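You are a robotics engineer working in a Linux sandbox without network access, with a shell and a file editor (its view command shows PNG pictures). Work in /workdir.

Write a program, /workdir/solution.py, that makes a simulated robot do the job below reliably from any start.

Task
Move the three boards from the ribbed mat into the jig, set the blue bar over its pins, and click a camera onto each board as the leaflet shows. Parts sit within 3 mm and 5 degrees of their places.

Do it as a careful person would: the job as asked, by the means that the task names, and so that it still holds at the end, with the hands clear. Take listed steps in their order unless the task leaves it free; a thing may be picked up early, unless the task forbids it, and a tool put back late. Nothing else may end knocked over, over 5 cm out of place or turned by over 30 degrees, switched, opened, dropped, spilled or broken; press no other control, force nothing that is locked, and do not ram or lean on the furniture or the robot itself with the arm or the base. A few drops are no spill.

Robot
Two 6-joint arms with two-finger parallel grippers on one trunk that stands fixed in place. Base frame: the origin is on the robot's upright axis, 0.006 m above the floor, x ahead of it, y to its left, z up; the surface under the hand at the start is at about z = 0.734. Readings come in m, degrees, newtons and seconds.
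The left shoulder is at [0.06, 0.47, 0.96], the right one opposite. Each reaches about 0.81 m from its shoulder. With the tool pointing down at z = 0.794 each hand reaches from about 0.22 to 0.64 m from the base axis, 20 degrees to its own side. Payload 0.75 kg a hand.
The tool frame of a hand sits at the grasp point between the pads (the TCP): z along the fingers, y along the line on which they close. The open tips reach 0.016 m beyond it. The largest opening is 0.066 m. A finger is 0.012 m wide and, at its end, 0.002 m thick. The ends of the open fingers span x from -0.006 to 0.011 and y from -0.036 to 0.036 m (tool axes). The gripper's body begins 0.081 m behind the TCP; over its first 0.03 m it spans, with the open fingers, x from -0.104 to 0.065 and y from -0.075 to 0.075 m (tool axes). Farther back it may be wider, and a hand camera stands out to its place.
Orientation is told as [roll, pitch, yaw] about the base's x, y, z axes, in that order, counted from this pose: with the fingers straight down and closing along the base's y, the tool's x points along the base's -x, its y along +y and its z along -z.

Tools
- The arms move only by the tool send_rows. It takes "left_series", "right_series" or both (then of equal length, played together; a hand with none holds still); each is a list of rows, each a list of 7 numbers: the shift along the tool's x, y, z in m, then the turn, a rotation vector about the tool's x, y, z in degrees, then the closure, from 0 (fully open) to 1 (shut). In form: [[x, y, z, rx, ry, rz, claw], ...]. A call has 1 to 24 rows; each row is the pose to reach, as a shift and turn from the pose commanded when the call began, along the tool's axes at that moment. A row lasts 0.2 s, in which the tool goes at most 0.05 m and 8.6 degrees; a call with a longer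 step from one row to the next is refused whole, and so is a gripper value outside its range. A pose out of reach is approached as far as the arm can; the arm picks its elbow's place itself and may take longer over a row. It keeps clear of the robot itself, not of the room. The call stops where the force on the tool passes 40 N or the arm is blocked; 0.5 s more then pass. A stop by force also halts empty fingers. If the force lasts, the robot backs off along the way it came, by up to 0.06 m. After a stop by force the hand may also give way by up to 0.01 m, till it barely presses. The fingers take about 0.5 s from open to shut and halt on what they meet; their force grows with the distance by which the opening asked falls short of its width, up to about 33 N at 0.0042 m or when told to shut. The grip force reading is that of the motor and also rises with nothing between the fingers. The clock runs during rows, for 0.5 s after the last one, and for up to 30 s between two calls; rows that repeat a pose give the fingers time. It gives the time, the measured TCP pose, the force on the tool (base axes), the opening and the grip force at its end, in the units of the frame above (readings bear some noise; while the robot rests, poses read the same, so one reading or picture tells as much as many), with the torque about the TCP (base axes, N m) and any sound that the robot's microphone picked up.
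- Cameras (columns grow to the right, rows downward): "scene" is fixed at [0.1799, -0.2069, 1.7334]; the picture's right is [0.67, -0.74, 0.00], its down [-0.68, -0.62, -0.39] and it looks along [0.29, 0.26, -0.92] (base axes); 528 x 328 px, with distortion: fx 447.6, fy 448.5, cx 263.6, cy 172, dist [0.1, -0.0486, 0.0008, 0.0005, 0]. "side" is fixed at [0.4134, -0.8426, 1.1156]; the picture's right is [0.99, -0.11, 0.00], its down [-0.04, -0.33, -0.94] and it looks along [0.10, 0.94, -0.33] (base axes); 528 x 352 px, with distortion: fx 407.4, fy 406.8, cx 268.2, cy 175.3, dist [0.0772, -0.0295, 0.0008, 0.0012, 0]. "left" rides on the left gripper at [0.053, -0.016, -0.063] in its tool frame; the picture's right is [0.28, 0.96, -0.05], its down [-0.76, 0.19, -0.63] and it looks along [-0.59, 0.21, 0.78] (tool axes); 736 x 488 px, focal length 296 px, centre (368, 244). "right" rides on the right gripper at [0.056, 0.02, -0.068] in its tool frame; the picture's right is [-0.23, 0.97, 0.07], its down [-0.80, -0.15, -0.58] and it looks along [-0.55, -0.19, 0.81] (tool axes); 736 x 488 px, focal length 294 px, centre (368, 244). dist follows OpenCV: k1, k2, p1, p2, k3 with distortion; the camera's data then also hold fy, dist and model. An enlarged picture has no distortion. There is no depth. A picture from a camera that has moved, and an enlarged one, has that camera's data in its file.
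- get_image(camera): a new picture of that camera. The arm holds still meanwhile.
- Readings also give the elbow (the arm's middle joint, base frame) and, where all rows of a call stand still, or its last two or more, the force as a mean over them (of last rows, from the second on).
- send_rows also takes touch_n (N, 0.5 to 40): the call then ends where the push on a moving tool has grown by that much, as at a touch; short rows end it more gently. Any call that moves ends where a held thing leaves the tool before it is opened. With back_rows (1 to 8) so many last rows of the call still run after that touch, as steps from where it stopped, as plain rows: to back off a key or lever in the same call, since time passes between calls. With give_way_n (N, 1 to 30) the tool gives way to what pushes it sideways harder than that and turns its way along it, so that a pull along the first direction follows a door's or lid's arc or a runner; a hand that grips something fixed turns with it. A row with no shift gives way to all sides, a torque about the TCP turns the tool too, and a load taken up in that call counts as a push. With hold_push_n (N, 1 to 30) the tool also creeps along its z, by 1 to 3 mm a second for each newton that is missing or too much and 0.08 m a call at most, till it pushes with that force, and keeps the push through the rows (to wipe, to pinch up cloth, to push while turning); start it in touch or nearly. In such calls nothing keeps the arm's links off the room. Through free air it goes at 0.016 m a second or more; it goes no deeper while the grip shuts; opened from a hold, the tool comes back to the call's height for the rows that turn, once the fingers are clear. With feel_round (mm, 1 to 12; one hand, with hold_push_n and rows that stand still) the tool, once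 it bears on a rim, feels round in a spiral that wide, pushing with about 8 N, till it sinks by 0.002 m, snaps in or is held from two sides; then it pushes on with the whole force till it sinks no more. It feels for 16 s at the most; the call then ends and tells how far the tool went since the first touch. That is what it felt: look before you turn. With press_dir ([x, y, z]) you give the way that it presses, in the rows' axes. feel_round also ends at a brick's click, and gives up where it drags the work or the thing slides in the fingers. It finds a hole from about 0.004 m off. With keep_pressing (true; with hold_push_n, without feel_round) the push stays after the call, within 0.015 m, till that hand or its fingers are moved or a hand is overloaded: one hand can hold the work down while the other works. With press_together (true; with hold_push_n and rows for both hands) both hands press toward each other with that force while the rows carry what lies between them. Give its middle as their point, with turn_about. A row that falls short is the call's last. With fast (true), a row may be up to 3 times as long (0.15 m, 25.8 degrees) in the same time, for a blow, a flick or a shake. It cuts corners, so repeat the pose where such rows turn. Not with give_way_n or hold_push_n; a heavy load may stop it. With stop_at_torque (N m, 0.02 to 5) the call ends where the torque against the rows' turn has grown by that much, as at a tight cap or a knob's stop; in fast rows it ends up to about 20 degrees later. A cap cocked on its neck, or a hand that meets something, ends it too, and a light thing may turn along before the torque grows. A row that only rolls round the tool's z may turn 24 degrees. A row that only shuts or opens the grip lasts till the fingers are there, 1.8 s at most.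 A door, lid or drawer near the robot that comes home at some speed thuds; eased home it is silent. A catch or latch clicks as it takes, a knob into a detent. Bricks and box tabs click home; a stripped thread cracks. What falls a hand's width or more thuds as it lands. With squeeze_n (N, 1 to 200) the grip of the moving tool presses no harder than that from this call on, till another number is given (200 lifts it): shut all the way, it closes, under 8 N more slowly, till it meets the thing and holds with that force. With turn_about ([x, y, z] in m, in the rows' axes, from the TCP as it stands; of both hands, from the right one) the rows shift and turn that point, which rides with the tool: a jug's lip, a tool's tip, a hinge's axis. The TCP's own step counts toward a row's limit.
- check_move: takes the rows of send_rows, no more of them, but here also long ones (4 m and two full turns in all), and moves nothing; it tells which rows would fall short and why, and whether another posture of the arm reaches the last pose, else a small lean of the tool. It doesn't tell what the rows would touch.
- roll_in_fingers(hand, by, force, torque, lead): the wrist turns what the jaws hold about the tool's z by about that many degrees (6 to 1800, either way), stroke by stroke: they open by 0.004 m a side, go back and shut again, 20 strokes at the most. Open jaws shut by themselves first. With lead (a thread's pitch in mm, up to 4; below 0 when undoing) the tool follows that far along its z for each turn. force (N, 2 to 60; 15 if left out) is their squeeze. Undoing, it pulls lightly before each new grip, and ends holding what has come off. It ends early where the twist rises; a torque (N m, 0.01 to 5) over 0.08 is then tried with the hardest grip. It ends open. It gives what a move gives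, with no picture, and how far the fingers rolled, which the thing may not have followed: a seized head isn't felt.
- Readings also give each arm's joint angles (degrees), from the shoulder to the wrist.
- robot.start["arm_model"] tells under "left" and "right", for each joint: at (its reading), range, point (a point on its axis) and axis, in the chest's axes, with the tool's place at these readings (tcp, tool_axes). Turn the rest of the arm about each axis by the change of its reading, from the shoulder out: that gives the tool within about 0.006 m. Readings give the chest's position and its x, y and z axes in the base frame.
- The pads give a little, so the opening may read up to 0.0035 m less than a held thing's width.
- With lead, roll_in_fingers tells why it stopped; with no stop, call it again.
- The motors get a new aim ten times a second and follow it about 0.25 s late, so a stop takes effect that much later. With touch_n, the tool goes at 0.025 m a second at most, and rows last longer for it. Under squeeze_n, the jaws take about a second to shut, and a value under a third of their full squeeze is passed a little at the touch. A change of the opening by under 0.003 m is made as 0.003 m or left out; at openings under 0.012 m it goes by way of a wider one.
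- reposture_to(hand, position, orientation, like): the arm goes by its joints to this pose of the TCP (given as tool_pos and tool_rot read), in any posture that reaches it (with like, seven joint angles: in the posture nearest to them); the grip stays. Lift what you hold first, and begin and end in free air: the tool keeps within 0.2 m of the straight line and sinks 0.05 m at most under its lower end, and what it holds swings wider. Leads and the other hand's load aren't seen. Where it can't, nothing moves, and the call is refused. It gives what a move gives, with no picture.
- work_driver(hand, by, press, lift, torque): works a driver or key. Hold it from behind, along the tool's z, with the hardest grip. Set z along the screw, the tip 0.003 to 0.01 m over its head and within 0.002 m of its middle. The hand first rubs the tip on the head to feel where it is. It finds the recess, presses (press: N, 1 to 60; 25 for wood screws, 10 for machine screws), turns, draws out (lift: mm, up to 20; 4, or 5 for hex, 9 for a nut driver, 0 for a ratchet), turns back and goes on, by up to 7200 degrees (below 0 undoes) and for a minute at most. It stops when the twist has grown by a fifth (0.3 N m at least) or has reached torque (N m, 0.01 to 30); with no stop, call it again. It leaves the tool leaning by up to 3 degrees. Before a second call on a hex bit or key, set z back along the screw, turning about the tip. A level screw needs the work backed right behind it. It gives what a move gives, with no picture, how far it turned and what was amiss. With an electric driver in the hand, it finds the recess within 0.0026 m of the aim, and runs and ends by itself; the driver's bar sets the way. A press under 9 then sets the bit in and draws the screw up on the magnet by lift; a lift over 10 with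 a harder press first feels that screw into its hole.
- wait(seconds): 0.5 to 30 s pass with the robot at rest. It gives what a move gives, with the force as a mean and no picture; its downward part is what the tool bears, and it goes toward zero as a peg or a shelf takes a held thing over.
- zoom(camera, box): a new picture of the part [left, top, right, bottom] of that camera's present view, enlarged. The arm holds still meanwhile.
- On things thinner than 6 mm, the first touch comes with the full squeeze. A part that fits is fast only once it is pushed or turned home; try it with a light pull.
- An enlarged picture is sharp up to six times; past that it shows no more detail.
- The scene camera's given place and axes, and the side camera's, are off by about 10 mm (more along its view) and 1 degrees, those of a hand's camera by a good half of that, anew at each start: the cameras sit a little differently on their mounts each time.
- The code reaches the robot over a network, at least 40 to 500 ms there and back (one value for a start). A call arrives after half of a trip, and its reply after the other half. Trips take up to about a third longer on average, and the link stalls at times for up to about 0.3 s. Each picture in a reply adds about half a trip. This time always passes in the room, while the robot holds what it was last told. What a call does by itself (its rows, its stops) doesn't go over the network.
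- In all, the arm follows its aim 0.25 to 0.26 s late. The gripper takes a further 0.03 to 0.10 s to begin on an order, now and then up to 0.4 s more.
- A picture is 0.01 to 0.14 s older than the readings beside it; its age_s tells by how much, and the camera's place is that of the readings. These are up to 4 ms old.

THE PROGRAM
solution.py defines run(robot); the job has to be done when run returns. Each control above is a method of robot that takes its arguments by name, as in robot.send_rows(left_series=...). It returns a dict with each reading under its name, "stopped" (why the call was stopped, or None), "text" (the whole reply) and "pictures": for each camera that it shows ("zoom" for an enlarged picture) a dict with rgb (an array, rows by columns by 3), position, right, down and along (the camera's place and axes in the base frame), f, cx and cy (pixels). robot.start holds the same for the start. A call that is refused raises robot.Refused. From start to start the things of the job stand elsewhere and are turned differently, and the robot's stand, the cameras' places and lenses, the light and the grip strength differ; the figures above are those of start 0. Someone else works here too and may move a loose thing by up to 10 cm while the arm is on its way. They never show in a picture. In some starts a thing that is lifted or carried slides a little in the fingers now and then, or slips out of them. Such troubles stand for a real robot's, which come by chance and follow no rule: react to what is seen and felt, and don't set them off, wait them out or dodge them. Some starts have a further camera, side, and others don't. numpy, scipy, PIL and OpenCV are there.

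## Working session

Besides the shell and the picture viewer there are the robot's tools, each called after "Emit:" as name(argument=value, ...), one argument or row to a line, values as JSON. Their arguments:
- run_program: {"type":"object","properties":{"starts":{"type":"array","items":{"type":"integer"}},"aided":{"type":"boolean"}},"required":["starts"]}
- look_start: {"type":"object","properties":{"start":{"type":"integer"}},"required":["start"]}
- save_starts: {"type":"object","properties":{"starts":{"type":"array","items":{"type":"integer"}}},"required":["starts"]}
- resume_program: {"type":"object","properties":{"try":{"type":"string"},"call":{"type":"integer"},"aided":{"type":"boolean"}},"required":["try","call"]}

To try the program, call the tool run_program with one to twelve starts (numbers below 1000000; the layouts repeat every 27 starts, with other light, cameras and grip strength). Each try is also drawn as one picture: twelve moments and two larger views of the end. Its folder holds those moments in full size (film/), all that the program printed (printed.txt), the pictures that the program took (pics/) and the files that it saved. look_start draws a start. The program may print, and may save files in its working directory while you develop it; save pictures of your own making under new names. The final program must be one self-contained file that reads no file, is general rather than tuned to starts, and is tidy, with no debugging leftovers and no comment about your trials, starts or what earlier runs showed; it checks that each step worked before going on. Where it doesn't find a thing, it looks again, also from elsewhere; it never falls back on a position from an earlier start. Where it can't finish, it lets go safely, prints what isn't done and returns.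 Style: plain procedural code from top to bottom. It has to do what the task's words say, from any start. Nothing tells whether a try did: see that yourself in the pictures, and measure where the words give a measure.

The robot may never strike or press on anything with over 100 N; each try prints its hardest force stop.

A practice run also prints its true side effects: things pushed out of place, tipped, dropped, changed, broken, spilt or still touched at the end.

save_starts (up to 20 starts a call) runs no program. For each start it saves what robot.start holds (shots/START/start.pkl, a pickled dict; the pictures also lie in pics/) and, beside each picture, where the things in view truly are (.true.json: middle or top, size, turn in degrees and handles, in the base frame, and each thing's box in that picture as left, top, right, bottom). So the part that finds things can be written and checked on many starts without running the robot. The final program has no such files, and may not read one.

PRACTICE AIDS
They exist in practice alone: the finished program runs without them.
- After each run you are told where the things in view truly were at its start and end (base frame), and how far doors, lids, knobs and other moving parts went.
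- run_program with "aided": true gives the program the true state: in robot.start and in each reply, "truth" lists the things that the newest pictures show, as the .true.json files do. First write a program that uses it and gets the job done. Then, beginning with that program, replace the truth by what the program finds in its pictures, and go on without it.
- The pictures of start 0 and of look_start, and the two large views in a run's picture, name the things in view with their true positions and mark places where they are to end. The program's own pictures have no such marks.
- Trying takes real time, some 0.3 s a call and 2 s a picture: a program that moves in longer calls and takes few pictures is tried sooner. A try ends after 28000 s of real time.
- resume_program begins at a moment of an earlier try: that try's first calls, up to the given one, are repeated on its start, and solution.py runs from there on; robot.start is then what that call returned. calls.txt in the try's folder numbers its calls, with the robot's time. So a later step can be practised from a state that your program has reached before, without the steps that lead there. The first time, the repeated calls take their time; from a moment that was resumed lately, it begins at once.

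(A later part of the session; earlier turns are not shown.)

View /workdir/runs/132_start2107/film.png

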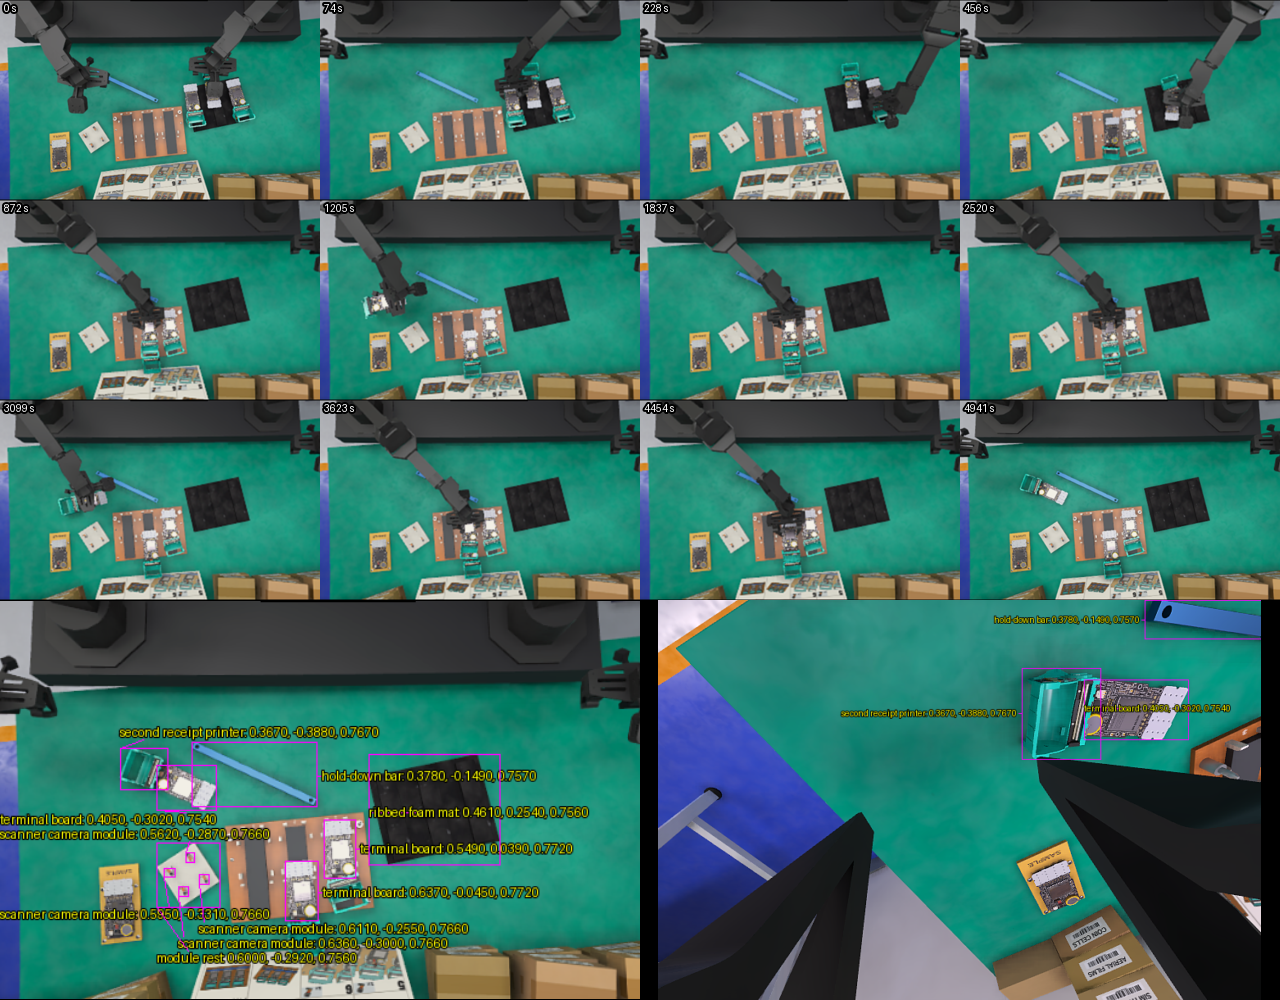

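View /workdir/runs/132_start2106/film.png

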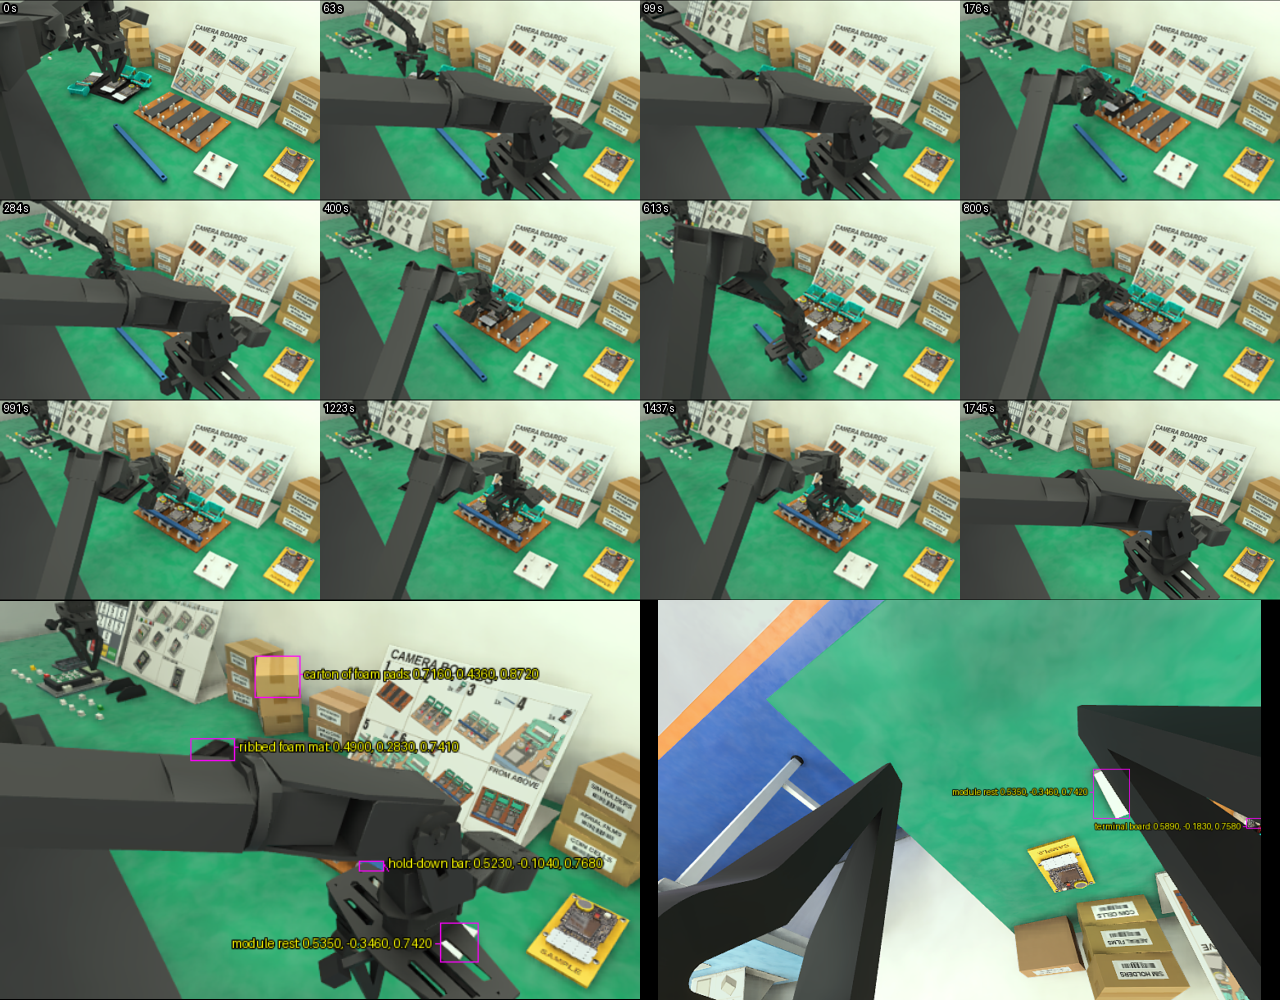

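```bash
cd /workdir && cat vis.py
```

```text
"""Puts three terminal boards into the jig, sets the bar over its pins and clicks a camera onto each board.

All things are found and measured by fitting their edges in pictures of the hand cameras. The arms are soft and read
their poses some millimetres wrong, so each thing is steered to its seat by what the carrying hand itself sees.
A step that does not work out raises Mishap; the thing is then looked for anew and the step is tried again.
Lengths are in mm and angles in degrees; a pose or place is a 4x4 matrix.
"""
from itertools import product

import cv2
import numpy as np
from numpy.linalg import inv, norm
from scipy.spatial.transform import Rotation

# ---------------------------------------------------------------- poses


def pose(position=(0, 0, 0), turn=(0, 0, 0)):
    """The pose with that position and rotation vector."""
    place = np.eye(4)
    place[:3, :3] = Rotation.from_rotvec(turn, degrees=True).as_matrix()
    place[:3, 3] = position
    return place


def from_axes(axes, position):
    return pose(1000 * np.array(position), Rotation.from_matrix(np.transpose(axes)).as_rotvec(degrees=True))


def raised(place, height):
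    return pose((0, 0, height)) @ place


def turn_of(place):
    return Rotation.from_matrix(place[:3, :3]).as_rotvec(degrees=True)


def yaw_of(place):
    return np.degrees(np.arctan2(place[1, 0], place[0, 0]))


def apply(place, points):
    return np.asarray(points, float) @ place[:3, :3].T + place[:3, 3]


def distance(one, other):
    return norm((one - other)[:3, 3])


def corners_of(box):
    """The corners of a box given as x0, x1, y0, y1, z0, z1."""
    return np.array(list(product(box[:2], box[2:4], box[4:])))


# ---------------------------------------------------------------- shapes of the things
# A shape is a list of edge samples: point, direction, height of the foot below it, tint.
# The tint is the change of colour met when crossing the edge from its right to its left.

TINTS = np.float32([(.4, .4, .4), (-.4, -.4, -.4), (.5, .5, -1), (1, 0, -1),
                    (-1, 0, 1), (0, -1, 1), (0, -.2, 1), (.4, -.9, 1)])
LIGHT, DARK, YELLOW, ORANGE, STEEL, BLUE, SKY, ROYAL = range(8)


def line(start, end, tint, step, foot=None):
    start, end = np.array(start, float), np.array(end, float)
    count = max(1, int(norm(end - start) / step))
    points = start + (end - start) * np.arange(1, count + 1)[:, None] / (count + 1)
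    feet = points[:, 2] if foot is None else np.full(count, foot)
    return np.c_[points, np.tile((end - start) / norm(end - start), (count, 1)), feet, np.full(count, tint)]


def path(corners, tint, step):
    return np.vstack([line(start, end, tint, step) for start, end in zip(corners, corners[1:])])


def patch(x0, x1, y0, y1, z, tint, step, foot=None, sides=(0, 1, 2, 3)):
    corners = [(x0, y0, z), (x1, y0, z), (x1, y1, z), (x0, y1, z), (x0, y0, z)]
    return np.vstack([line(corners[i], corners[i + 1], tint, step, foot) for i in sides])


def disc(x, y, z, radius, tint, count, foot=None):
    angles = np.arange(count) * 2 * np.pi / count
    return np.array([(x + radius * cos, y + radius * sin, z, -sin, cos, 0, z if foot is None else foot, tint)
                     for cos, sin in zip(np.cos(angles), np.sin(angles))])


def white_frame(x0, x1, y0, y1, step):
    """A thin white line round a part on the board."""
    return np.vstack([patch(x0 - out, x1 + out, y0 - out, y1 + out, 0, tint, step)
                      for out, tint in ((.24, LIGHT), (-.24, DARK))])


def moved(shape, place):
    points = apply(place, shape[:, :3])
    return np.c_[points, shape[:, 3:6] @ place[:3, :3].T, shape[:, 6] + points[:, 2] - shape[:, 2], shape[:, 7]]


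def module_side(facing, plug_top, pitch):
    """A camera on its side, its lens facing that way along y; lying on its plug, it is pitched."""
    strips = [(-4.15, 4.15, -1.05, 2, 8.3, 8.3, LIGHT, range(4)), (-4.15, 4.15, -2.05, -1.05, 8.3, 8.3, DARK, (0, 2)),
              (-13.5, -6.7, -2.1, -1.75, 7.2, 1.1, ORANGE, (0, 2)),
              (-17.4, -13.5, -2.1, -1.75, plug_top, plug_top, ORANGE, (0, 2))]
    edges = [patch(x0, x1, *sorted((facing * y0, facing * y1)), top, tint, .4, foot, sides)
             for x0, x1, y0, y1, top, foot, tint, sides in strips]
    return moved(np.vstack(edges), pose((4.15, 0, 0), (0, pitch, 0)) @ pose((-4.15, 0, 0)))


def chamfered(face, crest, back):
    return (face, 0), (face, 16.2), (crest, 20.5), (back, 20.5), (back, 0)


def outline(corners, eye, tint, step):
    """The edges that bound a convex body as seen from eye."""
    shadow = (corners - eye)[:, :2] / (eye[2] - corners[:, 2:])
    ring = corners[cv2.convexHull(np.float32(shadow), returnPoints=False)[:, 0]]
    return path([*ring, ring[0]], tint, step)


def bar_face(half):
    return np.vstack([patch(-148, 148, -half, half, 0, ROYAL, 3, sides=(0, 2)),
                      patch(-151.8, 151.8, -half, half, 0, ROYAL, 1, sides=(1, 3))])


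def fingers_shape(width):
    corners = np.array([(12, 12.6, -9), (7.04, 1.66, 16), (7.04, .06, 16), (-2.94, .06, 16), (-17.06, 3.9, -24)])
    return np.vstack([path(((corners + (0, width / 2, 0)) * (1, side, 1))[::side], DARK, 0.8) for side in (1, -1)])


# A board's x runs from its keypad to its printer; z = 0 is its top face.
BOARD_ROUGH = np.vstack([
    patch(-60.8, -28.8, -30.1, 30.7, .5, LIGHT, 3), disc(46.5, 16.5, 4.5, 12.1, YELLOW, 24, foot=.6),
    disc(46.5, 16.5, 4.75, 9.85, STEEL, 20), patch(45, 53.5, -20.1, -11.9, 3.6, LIGHT, 3)])
BOARD_FINE = np.vstack(
    [disc(-33.1 - 7.6 * i, y, .67, 1, DARK, 8) for i in range(4) for y in (22, 7.8, -6.8, -21)]
    + [disc(-22.5, y, 0, 1.69, LIGHT, 12) for y in np.arange(-17, 19, 5)]
    + [disc(x, y, 0, 2.65, LIGHT, 16) for x, y in ((57.5, -23.1), (5.5, 27), (2.5, -26.5), (-25, 25.5), (-25.5, -24))]
    + [white_frame(-18, 26, -17, 24, 2), white_frame(28.38, 34.19, -13.84, -1.19, 1)])
# A camera module's x runs from its plug to its head, under whose middle the origin lies.
MODULE_EDGES = np.vstack([
    disc(0, 0, 4.44, 3.27, DARK, 36, foot=4), disc(0, 0, 4.44, 1.33, BLUE, 12),
    patch(-15.86, -14.91, -7.4, 2.37, .79, LIGHT, .45), patch(-13.3, -5, -3.02, 3.02, .26, ORANGE, .6, sides=(0, 2)),
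    line((-7.53, 2.3, .37), (-7.53, -2.3, .37), BLUE, .6),
    line((-13.5, -2.8, .79), (-13.5, 2.8, .79), STEEL, .6, foot=.26)])
MODULE_BACK_EDGES = np.vstack([
    patch(-3.5, 4.2, -4.2, 4.2, 4.44, LIGHT, .6, sides=(0, 1, 2)),
    path([(x, y, 4.44) for x, y in ((-5.05, 3), (-6.7, 1.8), (-6.7, -1.8), (-5.05, -3))], STEEL, .4),
    path([(x, y, 4.15) for x, y in ((-6, 3), (-13.5, 3), (-13.5, 8), (-17.45, 8), (-17.45, -3), (-6, -3))],
         ORANGE, .6)])
MODULE_SIDE_EDGES = {1: module_side(1, 12.2, 0), -1: module_side(-1, 7.2, 12.5)}
# The jig's x runs along the slots, away from the pins; z = 0 is the top of its plate.
SLOTS = (92, 0, -92)
JIG_EDGES = np.vstack(
    [patch(-105.7, 105.7, -155.7, 155.7, 0, ORANGE, 6, foot=-7.6)]
    + [patch(-87.6, 98, y - 21.8, y + 21.8, 9.7, STEEL, 6, foot=0, sides=(0, 1, 2)) for y in SLOTS])
JIG_POSTS = [np.array(corners) * (1, side, 1) + (0, slot, 0) for slot in SLOTS for side in (1, -1) for corners in (
    *([(x, y, z) for x in ends for y, z in chamfered(30.9, 33.5, 36.6)] for ends in ((-67.8, -58.7), (2.1, 14.2))),
    [(x, y, z) for x, z in chamfered(24.7, 27.6, 29.8) for y in (27.9, 35)],
    [(x, y, z) for x, z in chamfered(-91.2, -94.3, -97.3) for y in (16, 25.1)])]
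# The bar's x runs along it; z = 0 is whichever face is on top.
BAR_EDGES = np.vstack([bar_face(7.7), disc(-142, 0, 0, 4.72, DARK, 28), disc(142, 0, 0, 4.72, DARK, 28)])
BAR_SIDE_EDGES = np.vstack(
    [bar_face(5.7)] + [patch(x - 15, x + 15, -10.8, -6, -2, DARK, 1, foot=-14, sides=(0, 1, 3)) for x in SLOTS])
BAR_BACK_EDGES = np.vstack([BAR_EDGES] + [patch(x - 15, x + 15, -6, 6, 5, DARK, 1, foot=0) for x in SLOTS])
REST_EDGES = patch(-48, 48, -52, 52, 0, LIGHT, 4)
SAMPLE_CARD_EDGES = patch(-95, 69, -38, 46, -3, YELLOW, 3)

# ---------------------------------------------------------------- finding shapes in pictures
# A view is a picture with its camera's pose and lens; "open" marks the pixels that nothing known hides.

NARROWING = np.array([3, 2, 1.4, 1, 1])


def make_view(picture):
    return {"pose": from_axes([picture["right"], picture["down"], picture["along"]], picture["position"]),
            "f": picture["f"], "centre": np.array([picture["cx"], picture["cy"]]) - 0.5,
            "rgb": cv2.GaussianBlur(picture["rgb"].astype(np.float32), (0, 0), 0.7),
            "open": np.ones(picture["rgb"].shape[:2], np.uint8)}


def pixels(view, local):
    """Pixels of points given in the camera's axes."""
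    return local[..., :2] / np.maximum(local[..., 2:], 1) * view["f"] + view["centre"]


def sample(image, at):
    at = at.astype(np.float32)
    return cv2.remap(image, at[..., 0], at[..., 1], cv2.INTER_LINEAR)


def count_shown(view, place, edges):
    return sample(view["open"], pixels(view, apply(inv(view["pose"]) @ place, edges[None, :, :3]))).sum()


def silhouette(shape, eye):
    """Edge points as seen from eye: a side that faces it shows its foot."""
    points = shape[:, :3].copy()
    facing = np.cross(eye - points, shape[:, 3:6])[:, 2] > 0
    points[facing, 2] = shape[facing, 6]
    return points


def in_linear_light(strips):
    """Undoes the camera's gamma, by which blur makes the bright, narrow bar look wider and thus nearer."""
    level = strips.mean((1, 2), keepdims=True) + 10
    return level / 2.2 * (strips / level) ** 2.2


def match_edges(view, shape, place, reach):
    """Looks across each edge of the shape for the step in colour that belongs to it."""
    to_camera = inv(view["pose"]) @ place
    points = silhouette(shape, inv(to_camera)[:3, 3])
    local = apply(to_camera, points)
    at = pixels(view, local)
    shown = (sample(view["open"], at[None])[0] > 0) & (local[:, 2] > 10)
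    points, local, at, shape = points[shown], local[shown], at[shown], shape[shown]
    if not shown.any():
        return points, at, at, np.zeros(0, bool)
    along = pixels(view, local + 0.1 * shape[:, 3:6] @ to_camera[:3, :3].T) - at
    along /= norm(along, axis=1, keepdims=True)
    across = np.c_[along[:, 1], -along[:, 0]]
    span = int(np.clip(reach * view["f"] / np.median(local[:, 2]), 2, 40)) + 2
    steps = np.arange(-span, span + 1)
    crossings = at[:, None] + steps[:, None] * across[:, None]
    strip = sum(sample(view["rgb"], crossings + k * along[:, None]) for k in (-1, 0, 1)) / 3
    if np.mean(shape[:, 7] == ROYAL) > 0.25:
        strip = in_linear_light(strip)
    rise = np.einsum("nsc,nc->ns", strip[:, 2:] - strip[:, :-2], TINTS[shape[:, 7].astype(int)])
    before, here, after = rise[:, :-2], rise[:, 1:-1], rise[:, 2:]
    merit = np.sqrt(here * ((here >= before) & (here > after) & (here > 7))) * np.exp(-(steps[2:-2] / span) ** 2)
    best = np.arange(len(at)), merit.argmax(1)
    offset = steps[2:-2][best[1]] + (before - after)[best] / np.minimum(2 * (before - 2 * here + after)[best], -1e-6)
    return points, at + offset[:, None] * across, across, merit[best] > 0


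def fit(sights, guess, reaches, leeway=(15, 15, 15, 3, 3, 10), place=None, least=0):
    """The pose at which the shapes lie on their edges in the views, and the share of the edges that was found.

    The share is of those in sight, or of the least expected. The leeway tells how far the guess may be off.
    """
    place = guess if place is None else place
    stiffness = 1 / np.square(leeway)
    for reach in reaches:
        matches = [match_edges(view, shape, place, reach) for view, shape in sights]
        for _ in range(3):
            drift = inv(guess) @ place
            normal, pull, hits = np.diag(stiffness), stiffness * np.r_[drift[:3, 3], turn_of(drift)], []
            for (view, _), (points, edge, across, found) in zip(sights, matches):
                to_camera = inv(view["pose"]) @ place
                local = apply(to_camera, points)
                scale = view["f"] / local[:, 2]
                error = ((pixels(view, local) - edge) * across).sum(1)
                inward = -(across * local[:, :2]).sum(1) / local[:, 2]
                slope = scale[:, None] * np.c_[across, inward] @ to_camera[:3, :3]
                slope = np.c_[slope, np.radians(np.cross(points, slope))]
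                spread = np.maximum(0.6, reach * scale / 2.5)
                weight = found / (1 + (error / spread) ** 2) ** 2 / (2 * spread) ** 2
                normal += slope.T @ (slope * weight[:, None])
                pull += slope.T @ (weight * error)
                hits += list(found & (abs(error) < np.maximum(1, reach * scale / 2)))
            change = -np.linalg.solve(normal, pull)
            place = place @ pose(change[:3], change[3:])
    return place, np.sum(hits) / max(len(hits), least, 60)


def best_of(results):
    return max(results, key=lambda result: result[1])


def top_view(view, frame, half, grain):
    """The picture laid on the plane z = 0 of frame: rows run along y, columns along x."""
    xs, ys = (np.arange(-n, n + 1) * grain for n in np.ceil(np.divide(half, grain)))
    local = apply(inv(view["pose"]) @ frame, np.stack(np.broadcast_arrays(xs, ys[:, None], 0), -1))
    at = pixels(view, local)
    blur = 0.4 * grain * view["f"] / norm(view["pose"][:3, 3] - frame[:3, 3])
    shown = cv2.erode(sample(view["open"], at) * (local[..., 2] > 10), np.ones((5, 5)))
    return sample(cv2.GaussianBlur(view["rgb"], (0, 0), blur), at), shown


def scan(view, shape, guess, reach, twist, grain, count=1):
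    """The likeliest poses of the shape in its plane, within reach and twist of the guess."""
    eye = apply(inv(guess), view["pose"][:3, 3])
    rim = int(norm(shape[:, :3], axis=1).max() * 1.2 / grain) + 2
    turns = np.linspace(-twist, twist, 2 * int(twist * rim / 150) + 3)
    image, shown = top_view(view, guess, np.ones(2) * reach + rim * grain, grain)
    image = cv2.GaussianBlur(image, (0, 0), 1)
    angles = np.arange(16) * np.pi / 8
    answer = {}
    for tint in np.unique(shape[:, 7]):
        down, right = np.gradient(image @ TINTS[int(tint)])
        gain = shown / (np.hypot(down, right) + 1 + image.mean(2) / 25)
        answer[tint] = [((right * np.cos(a) + down * np.sin(a)) * gain).astype(np.float32) for a in angles]
    size = np.subtract(shown.shape, 2 * rim)
    best, best_turn = np.full(size, -1e9, np.float32), np.zeros(size)
    for turn in turns:
        turned = pose(turn=(0, 0, turn))
        points = silhouette(shape, apply(inv(turned), eye))
        points = apply(turned, [points, points + shape[:, 3:6]])
        points, onward = eye + (points - eye) * eye[2] / (eye[2] - points[..., 2:])
        cells = np.clip(np.round(points[:, :2] / grain).astype(int) + rim, 0, 2 * rim)
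        facing = np.round(np.arctan2((onward - points)[:, 0], (points - onward)[:, 1]) * 8 / np.pi).astype(int) % 16
        score = np.zeros(size, np.float32)
        for (x, y), way, tint in zip(cells, facing, shape[:, 7]):
            score += answer[tint][way][y:y + size[0], x:x + size[1]]
        best_turn[score > best] = turn
        best = np.maximum(best, score)
    best -= np.float32(0.06 * best.max() * norm(np.indices(size).T / size - 0.5, axis=2).T)
    places = []
    for _ in range(count):
        y, x = np.unravel_index(best.argmax(), size)
        shift = grain * np.array([x - size[1] // 2, y - size[0] // 2, 0])
        places.append(guess @ pose(shift, (0, 0, best_turn[y, x])))
        cv2.circle(best, (int(x), int(y)), rim // 2, -1e9, -1)
    return places


def yellow(rgb):
    red, green, blue = np.moveaxis(rgb, -1, 0)
    return (blue < 0.58 * green) & (red > 0.9 * green) & (red < 1.24 * green)


def tumbled_boards(view, bench):
    """Poses for boards that lie askew: any yellow ring may be a coin cell's, with the white keypad some way from it."""
    angles = list(product(range(-50, 51, 10), range(-48, 25, 6), range(0, 360, 3)))
    turns = Rotation.from_euler("xyz", angles, degrees=True)
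    square, coin = patch(-1, 1, -1, 1, 0, LIGHT, .3)[:, :3], np.array([46.5, 16.5, 3])
    rims = [(square * (16 + out, 30 + out, 1) - (44.8, 0, 0) - coin) @ turns.inv().as_matrix() for out in (-3, 3)]
    rings, whiteness, places = cv2.dilate(np.uint8(yellow(view["rgb"])), np.ones((5, 5))), view["rgb"].min(2), []
    for ring in cv2.findContours(rings, cv2.RETR_EXTERNAL, cv2.CHAIN_APPROX_NONE)[0]:
        (middle, radius), fits = cv2.minEnclosingCircle(ring), []
        for blur in (1.5, 2.5, 3.5, 4.5):
            centre = apply(view["pose"], np.r_[middle - view["centre"], view["f"]] * 12.2 / max(radius - blur, 1))
            if -20 < centre[2] - bench < 140:
                inside, outside = (sample(whiteness, pixels(view, apply(inv(view["pose"]), centre + rim)))
                                   for rim in rims)
                for turn in turns[np.argsort((outside - inside).clip(-60).sum(1))[:4]].as_rotvec(degrees=True):
                    fits.append(fit([(view, BOARD_ROUGH)], pose(centre, turn) @ pose(-coin), (6, 4.5, 3, 2, 1.5)))
        places += [place for place, _ in sorted(fits, key=lambda result: result[1])[-2:]]
    return places


def shape_from(eye, edges, kind):
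    """The edges, with the outlines of the kind's posts, as far as none of its covers hides them from eye."""
    shape = np.vstack([edges] + [outline(post, eye, SKY, 3) for post in kind.get("posts", ())])
    for frame, box in kind.get("covers", ()):
        start, ends = apply(inv(frame), eye), apply(inv(frame), silhouette(shape, eye))
        crossings = (np.reshape(box, (3, 2)).T[:, None] - start) / (ends - start)
        entering, leaving = crossings.min(0).max(1), crossings.max(0).min(1)
        shape = shape[(entering > leaving) | (leaving > 0.999)]
    return shape


def jog(view, kind, place, share):
    """A poor fit may rest on part of the edges only, so it is tried anew, turned and moved about those."""
    eye = apply(inv(place), view["pose"][:3, 3])
    stages = [(shape_from(eye, edges, kind), grain) for edges, grain in kind["stages"]]
    least, leeway = count_shown(view, place, stages[-1][0]), (15, 15, 10, kind["sway"], 3, 5)
    while 0.1 < share < 0.65:
        points, _, _, found = match_edges(view, stages[-1][0], place, 2 * stages[-1][1])
        pivot, results = points[found].sum(0) / max(found.sum(), 1), []
        for sign, (shift, *turn) in product((1, -1), np.diag([0.05, 2 * kind["sway"], 4, 4])):
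            trial = start = place @ pose(pivot + sign * shift * (eye - pivot), sign * np.array(turn)) @ pose(-pivot)
            for shape, grain in stages:
                trial, merit = fit([(view, shape)], start, grain * NARROWING, leeway, trial, least)
            results.append((trial, merit))
        if best_of(results)[1] < share + 0.025:
            break
        place, share = best_of(results)
    return place, share


def home_in(view, kind, guesses, reach, twist):
    """Scans and fits ever finer shapes round one guess after another; gives the best pose and its share of edges."""
    along, across = np.ones(2) * reach
    stages = [stage for stage in kind["stages"][:-1] if along > 2.5 * stage[1]] + kind["stages"][-1:]
    leeway = (along, across, min(along / 3, 10), kind["sway"], 2, twist)
    results, merits = [], []
    for guess in guesses:
        place, near = guess, (reach, twist)
        for stage, (edges, grain) in enumerate(stages):
            shape = shape_from(apply(inv(place), view["pose"][:3, 3]), edges, kind)
            place = scan(view, shape, place, *near, grain)[0]
            prior = prior if stage else place
            least = count_shown(view, guesses[0], shape) if along <= 5 else 0
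            place, share = fit([(view, shape)], prior, grain * NARROWING, leeway, place, least)
            near = (2 * grain, 2)
        results.append(jog(view, kind, place, share))
        strays = [norm((inv(start) @ results[-1][0])[:3, 3] / (along, across, along)) for start in (guess, guesses[0])]
        merits.append(results[-1][1] - 0.02 * strays[0] - 0.02 * min(strays[1], 3))
        if max(merits) > 0.83 - 0.05 * min(len(results), 3):
            break
    return results[np.argmax(merits)]
```

```bash
cd /workdir && sed -n 150,190p runs/132_start2107/calls.txt | cut -c1-110; ls runs/132_start2107/ runs/132_start2107/pics | tr '\n' ' ' | cut -c1-1500; cat pic.py
```

```text
150 319.0 s send_rows
151 322.5 s send_rows
152 322.7 s zoom
153 323.2 s zoom
154 326.2 s send_rows
155 328.7 s send_rows
156 330.4 s send_rows
157 333.3 s send_rows
158 336.2 s send_rows
159 337.2 s reposture_to
160 342.7 s send_rows
161 345.7 s send_rows
162 345.9 s zoom
163 349.3 s send_rows
164 349.5 s zoom
165 350.7 s zoom
166 351.4 s zoom
167 352.2 s zoom
168 355.3 s send_rows
169 355.5 s zoom
170 356.9 s zoom
171 359.4 s send_rows
172 359.7 s zoom
173 363.3 s send_rows
174 363.5 s zoom
175 367.4 s send_rows
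176 367.6 s zoom
177 371.7 s send_rows
178 371.9 s zoom
179 372.5 s zoom
180 373.5 s zoom
181 378.6 s send_rows
182 378.8 s zoom
183 379.7 s zoom
184 383.0 s send_rows
185 383.3 s zoom
186 393.8 s send_rows
187 399.3 s send_rows
188 401.8 s send_rows
189 402.2 s zoom
190 405.5 s send_rows
runs/132_start2107/: calls.txt film film.png log.txt moves.pkl ov pics printed.txt solution.py state100.pkl state1061.pkl state1167.pkl state1277.pkl state1388.pkl state142.pkl state1497.pkl state1595.pkl state1625.pkl state1754.pkl state1861.pkl state1970.pkl state2076.pkl state254.pkl state287.pkl state327.pkl state39.pkl state464.pkl state55.pkl state571.pkl state681.pkl state819.pkl state927.pkl  runs/132_start2107/pics: 000_left.json 000_left.png 000_right.json 000_right.png 000_scene.json 000_scene.png 000_side.json 000_side.png 006_left.json 006_left.png 007_zoom.json 007_zoom.png 008_right.json 008_right.png 010_zoom.json 010_zoom.png 012_zoom.json 012_zoom.png 013_zoom.json 013_zoom.png 015_zoom.json 015_zoom.png 016_zoom.json 016_zoom.png 017_zoom.json 017_zoom.png 018_zoom.json 018_zoom.png 019_zoom.json 019_zoom.png 020_zoom.json 020_zoom.png 021_zoom.json 021_zoom.png 022_zoom.json 022_zoom.png 024_zoom.json 024_zoom.png 025_zoom.json 025_zoom.png 029_zoom.json 029_zoom.png 030_zoom.json 030_zoom.png 033_zoom.json 033_zoom.png 034_zoom.json 034_zoom.png 037_zoom.json 037_zoom.png 041_zoom.json 041_zoom.png 043_zoom.json 043_zoom.png 046_zoom.json 046_zoom.png 047_zoom.json 047_zoom.png 048_zoom.json 048_zoom.png 052_zoom.json 052_zoom.png 055_zoom.json 055_zoom.png 057_zoom.json 057_zoom.png 060_zoom.json 060_zoom.png 067_zoom.json 067_zoom.png 069_zoom.json 069_zoom.png 074_zoom.json 074_zoom.png 075_zoom.json 075_zoom.png 079_zoom.json 079_zoom.png 080_zoom.jso
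import sys,glob
def pic(run,call):
    calls=[l.split() for l in open(f'runs/{run}/calls.txt')]
    pics=sorted(glob.glob(f'runs/{run}/pics/*_zoom.png'),key=lambda f:int(f.split('/')[-1].split('_')[0]))
    ids=[int(c[0]) for c in calls if c[3]=='zoom']
    return pics[ids.index(call)-len(ids)]
if __name__=='__main__': print(*(pic(sys.argv[1],int(c)) for c in sys.argv[2:]))
```

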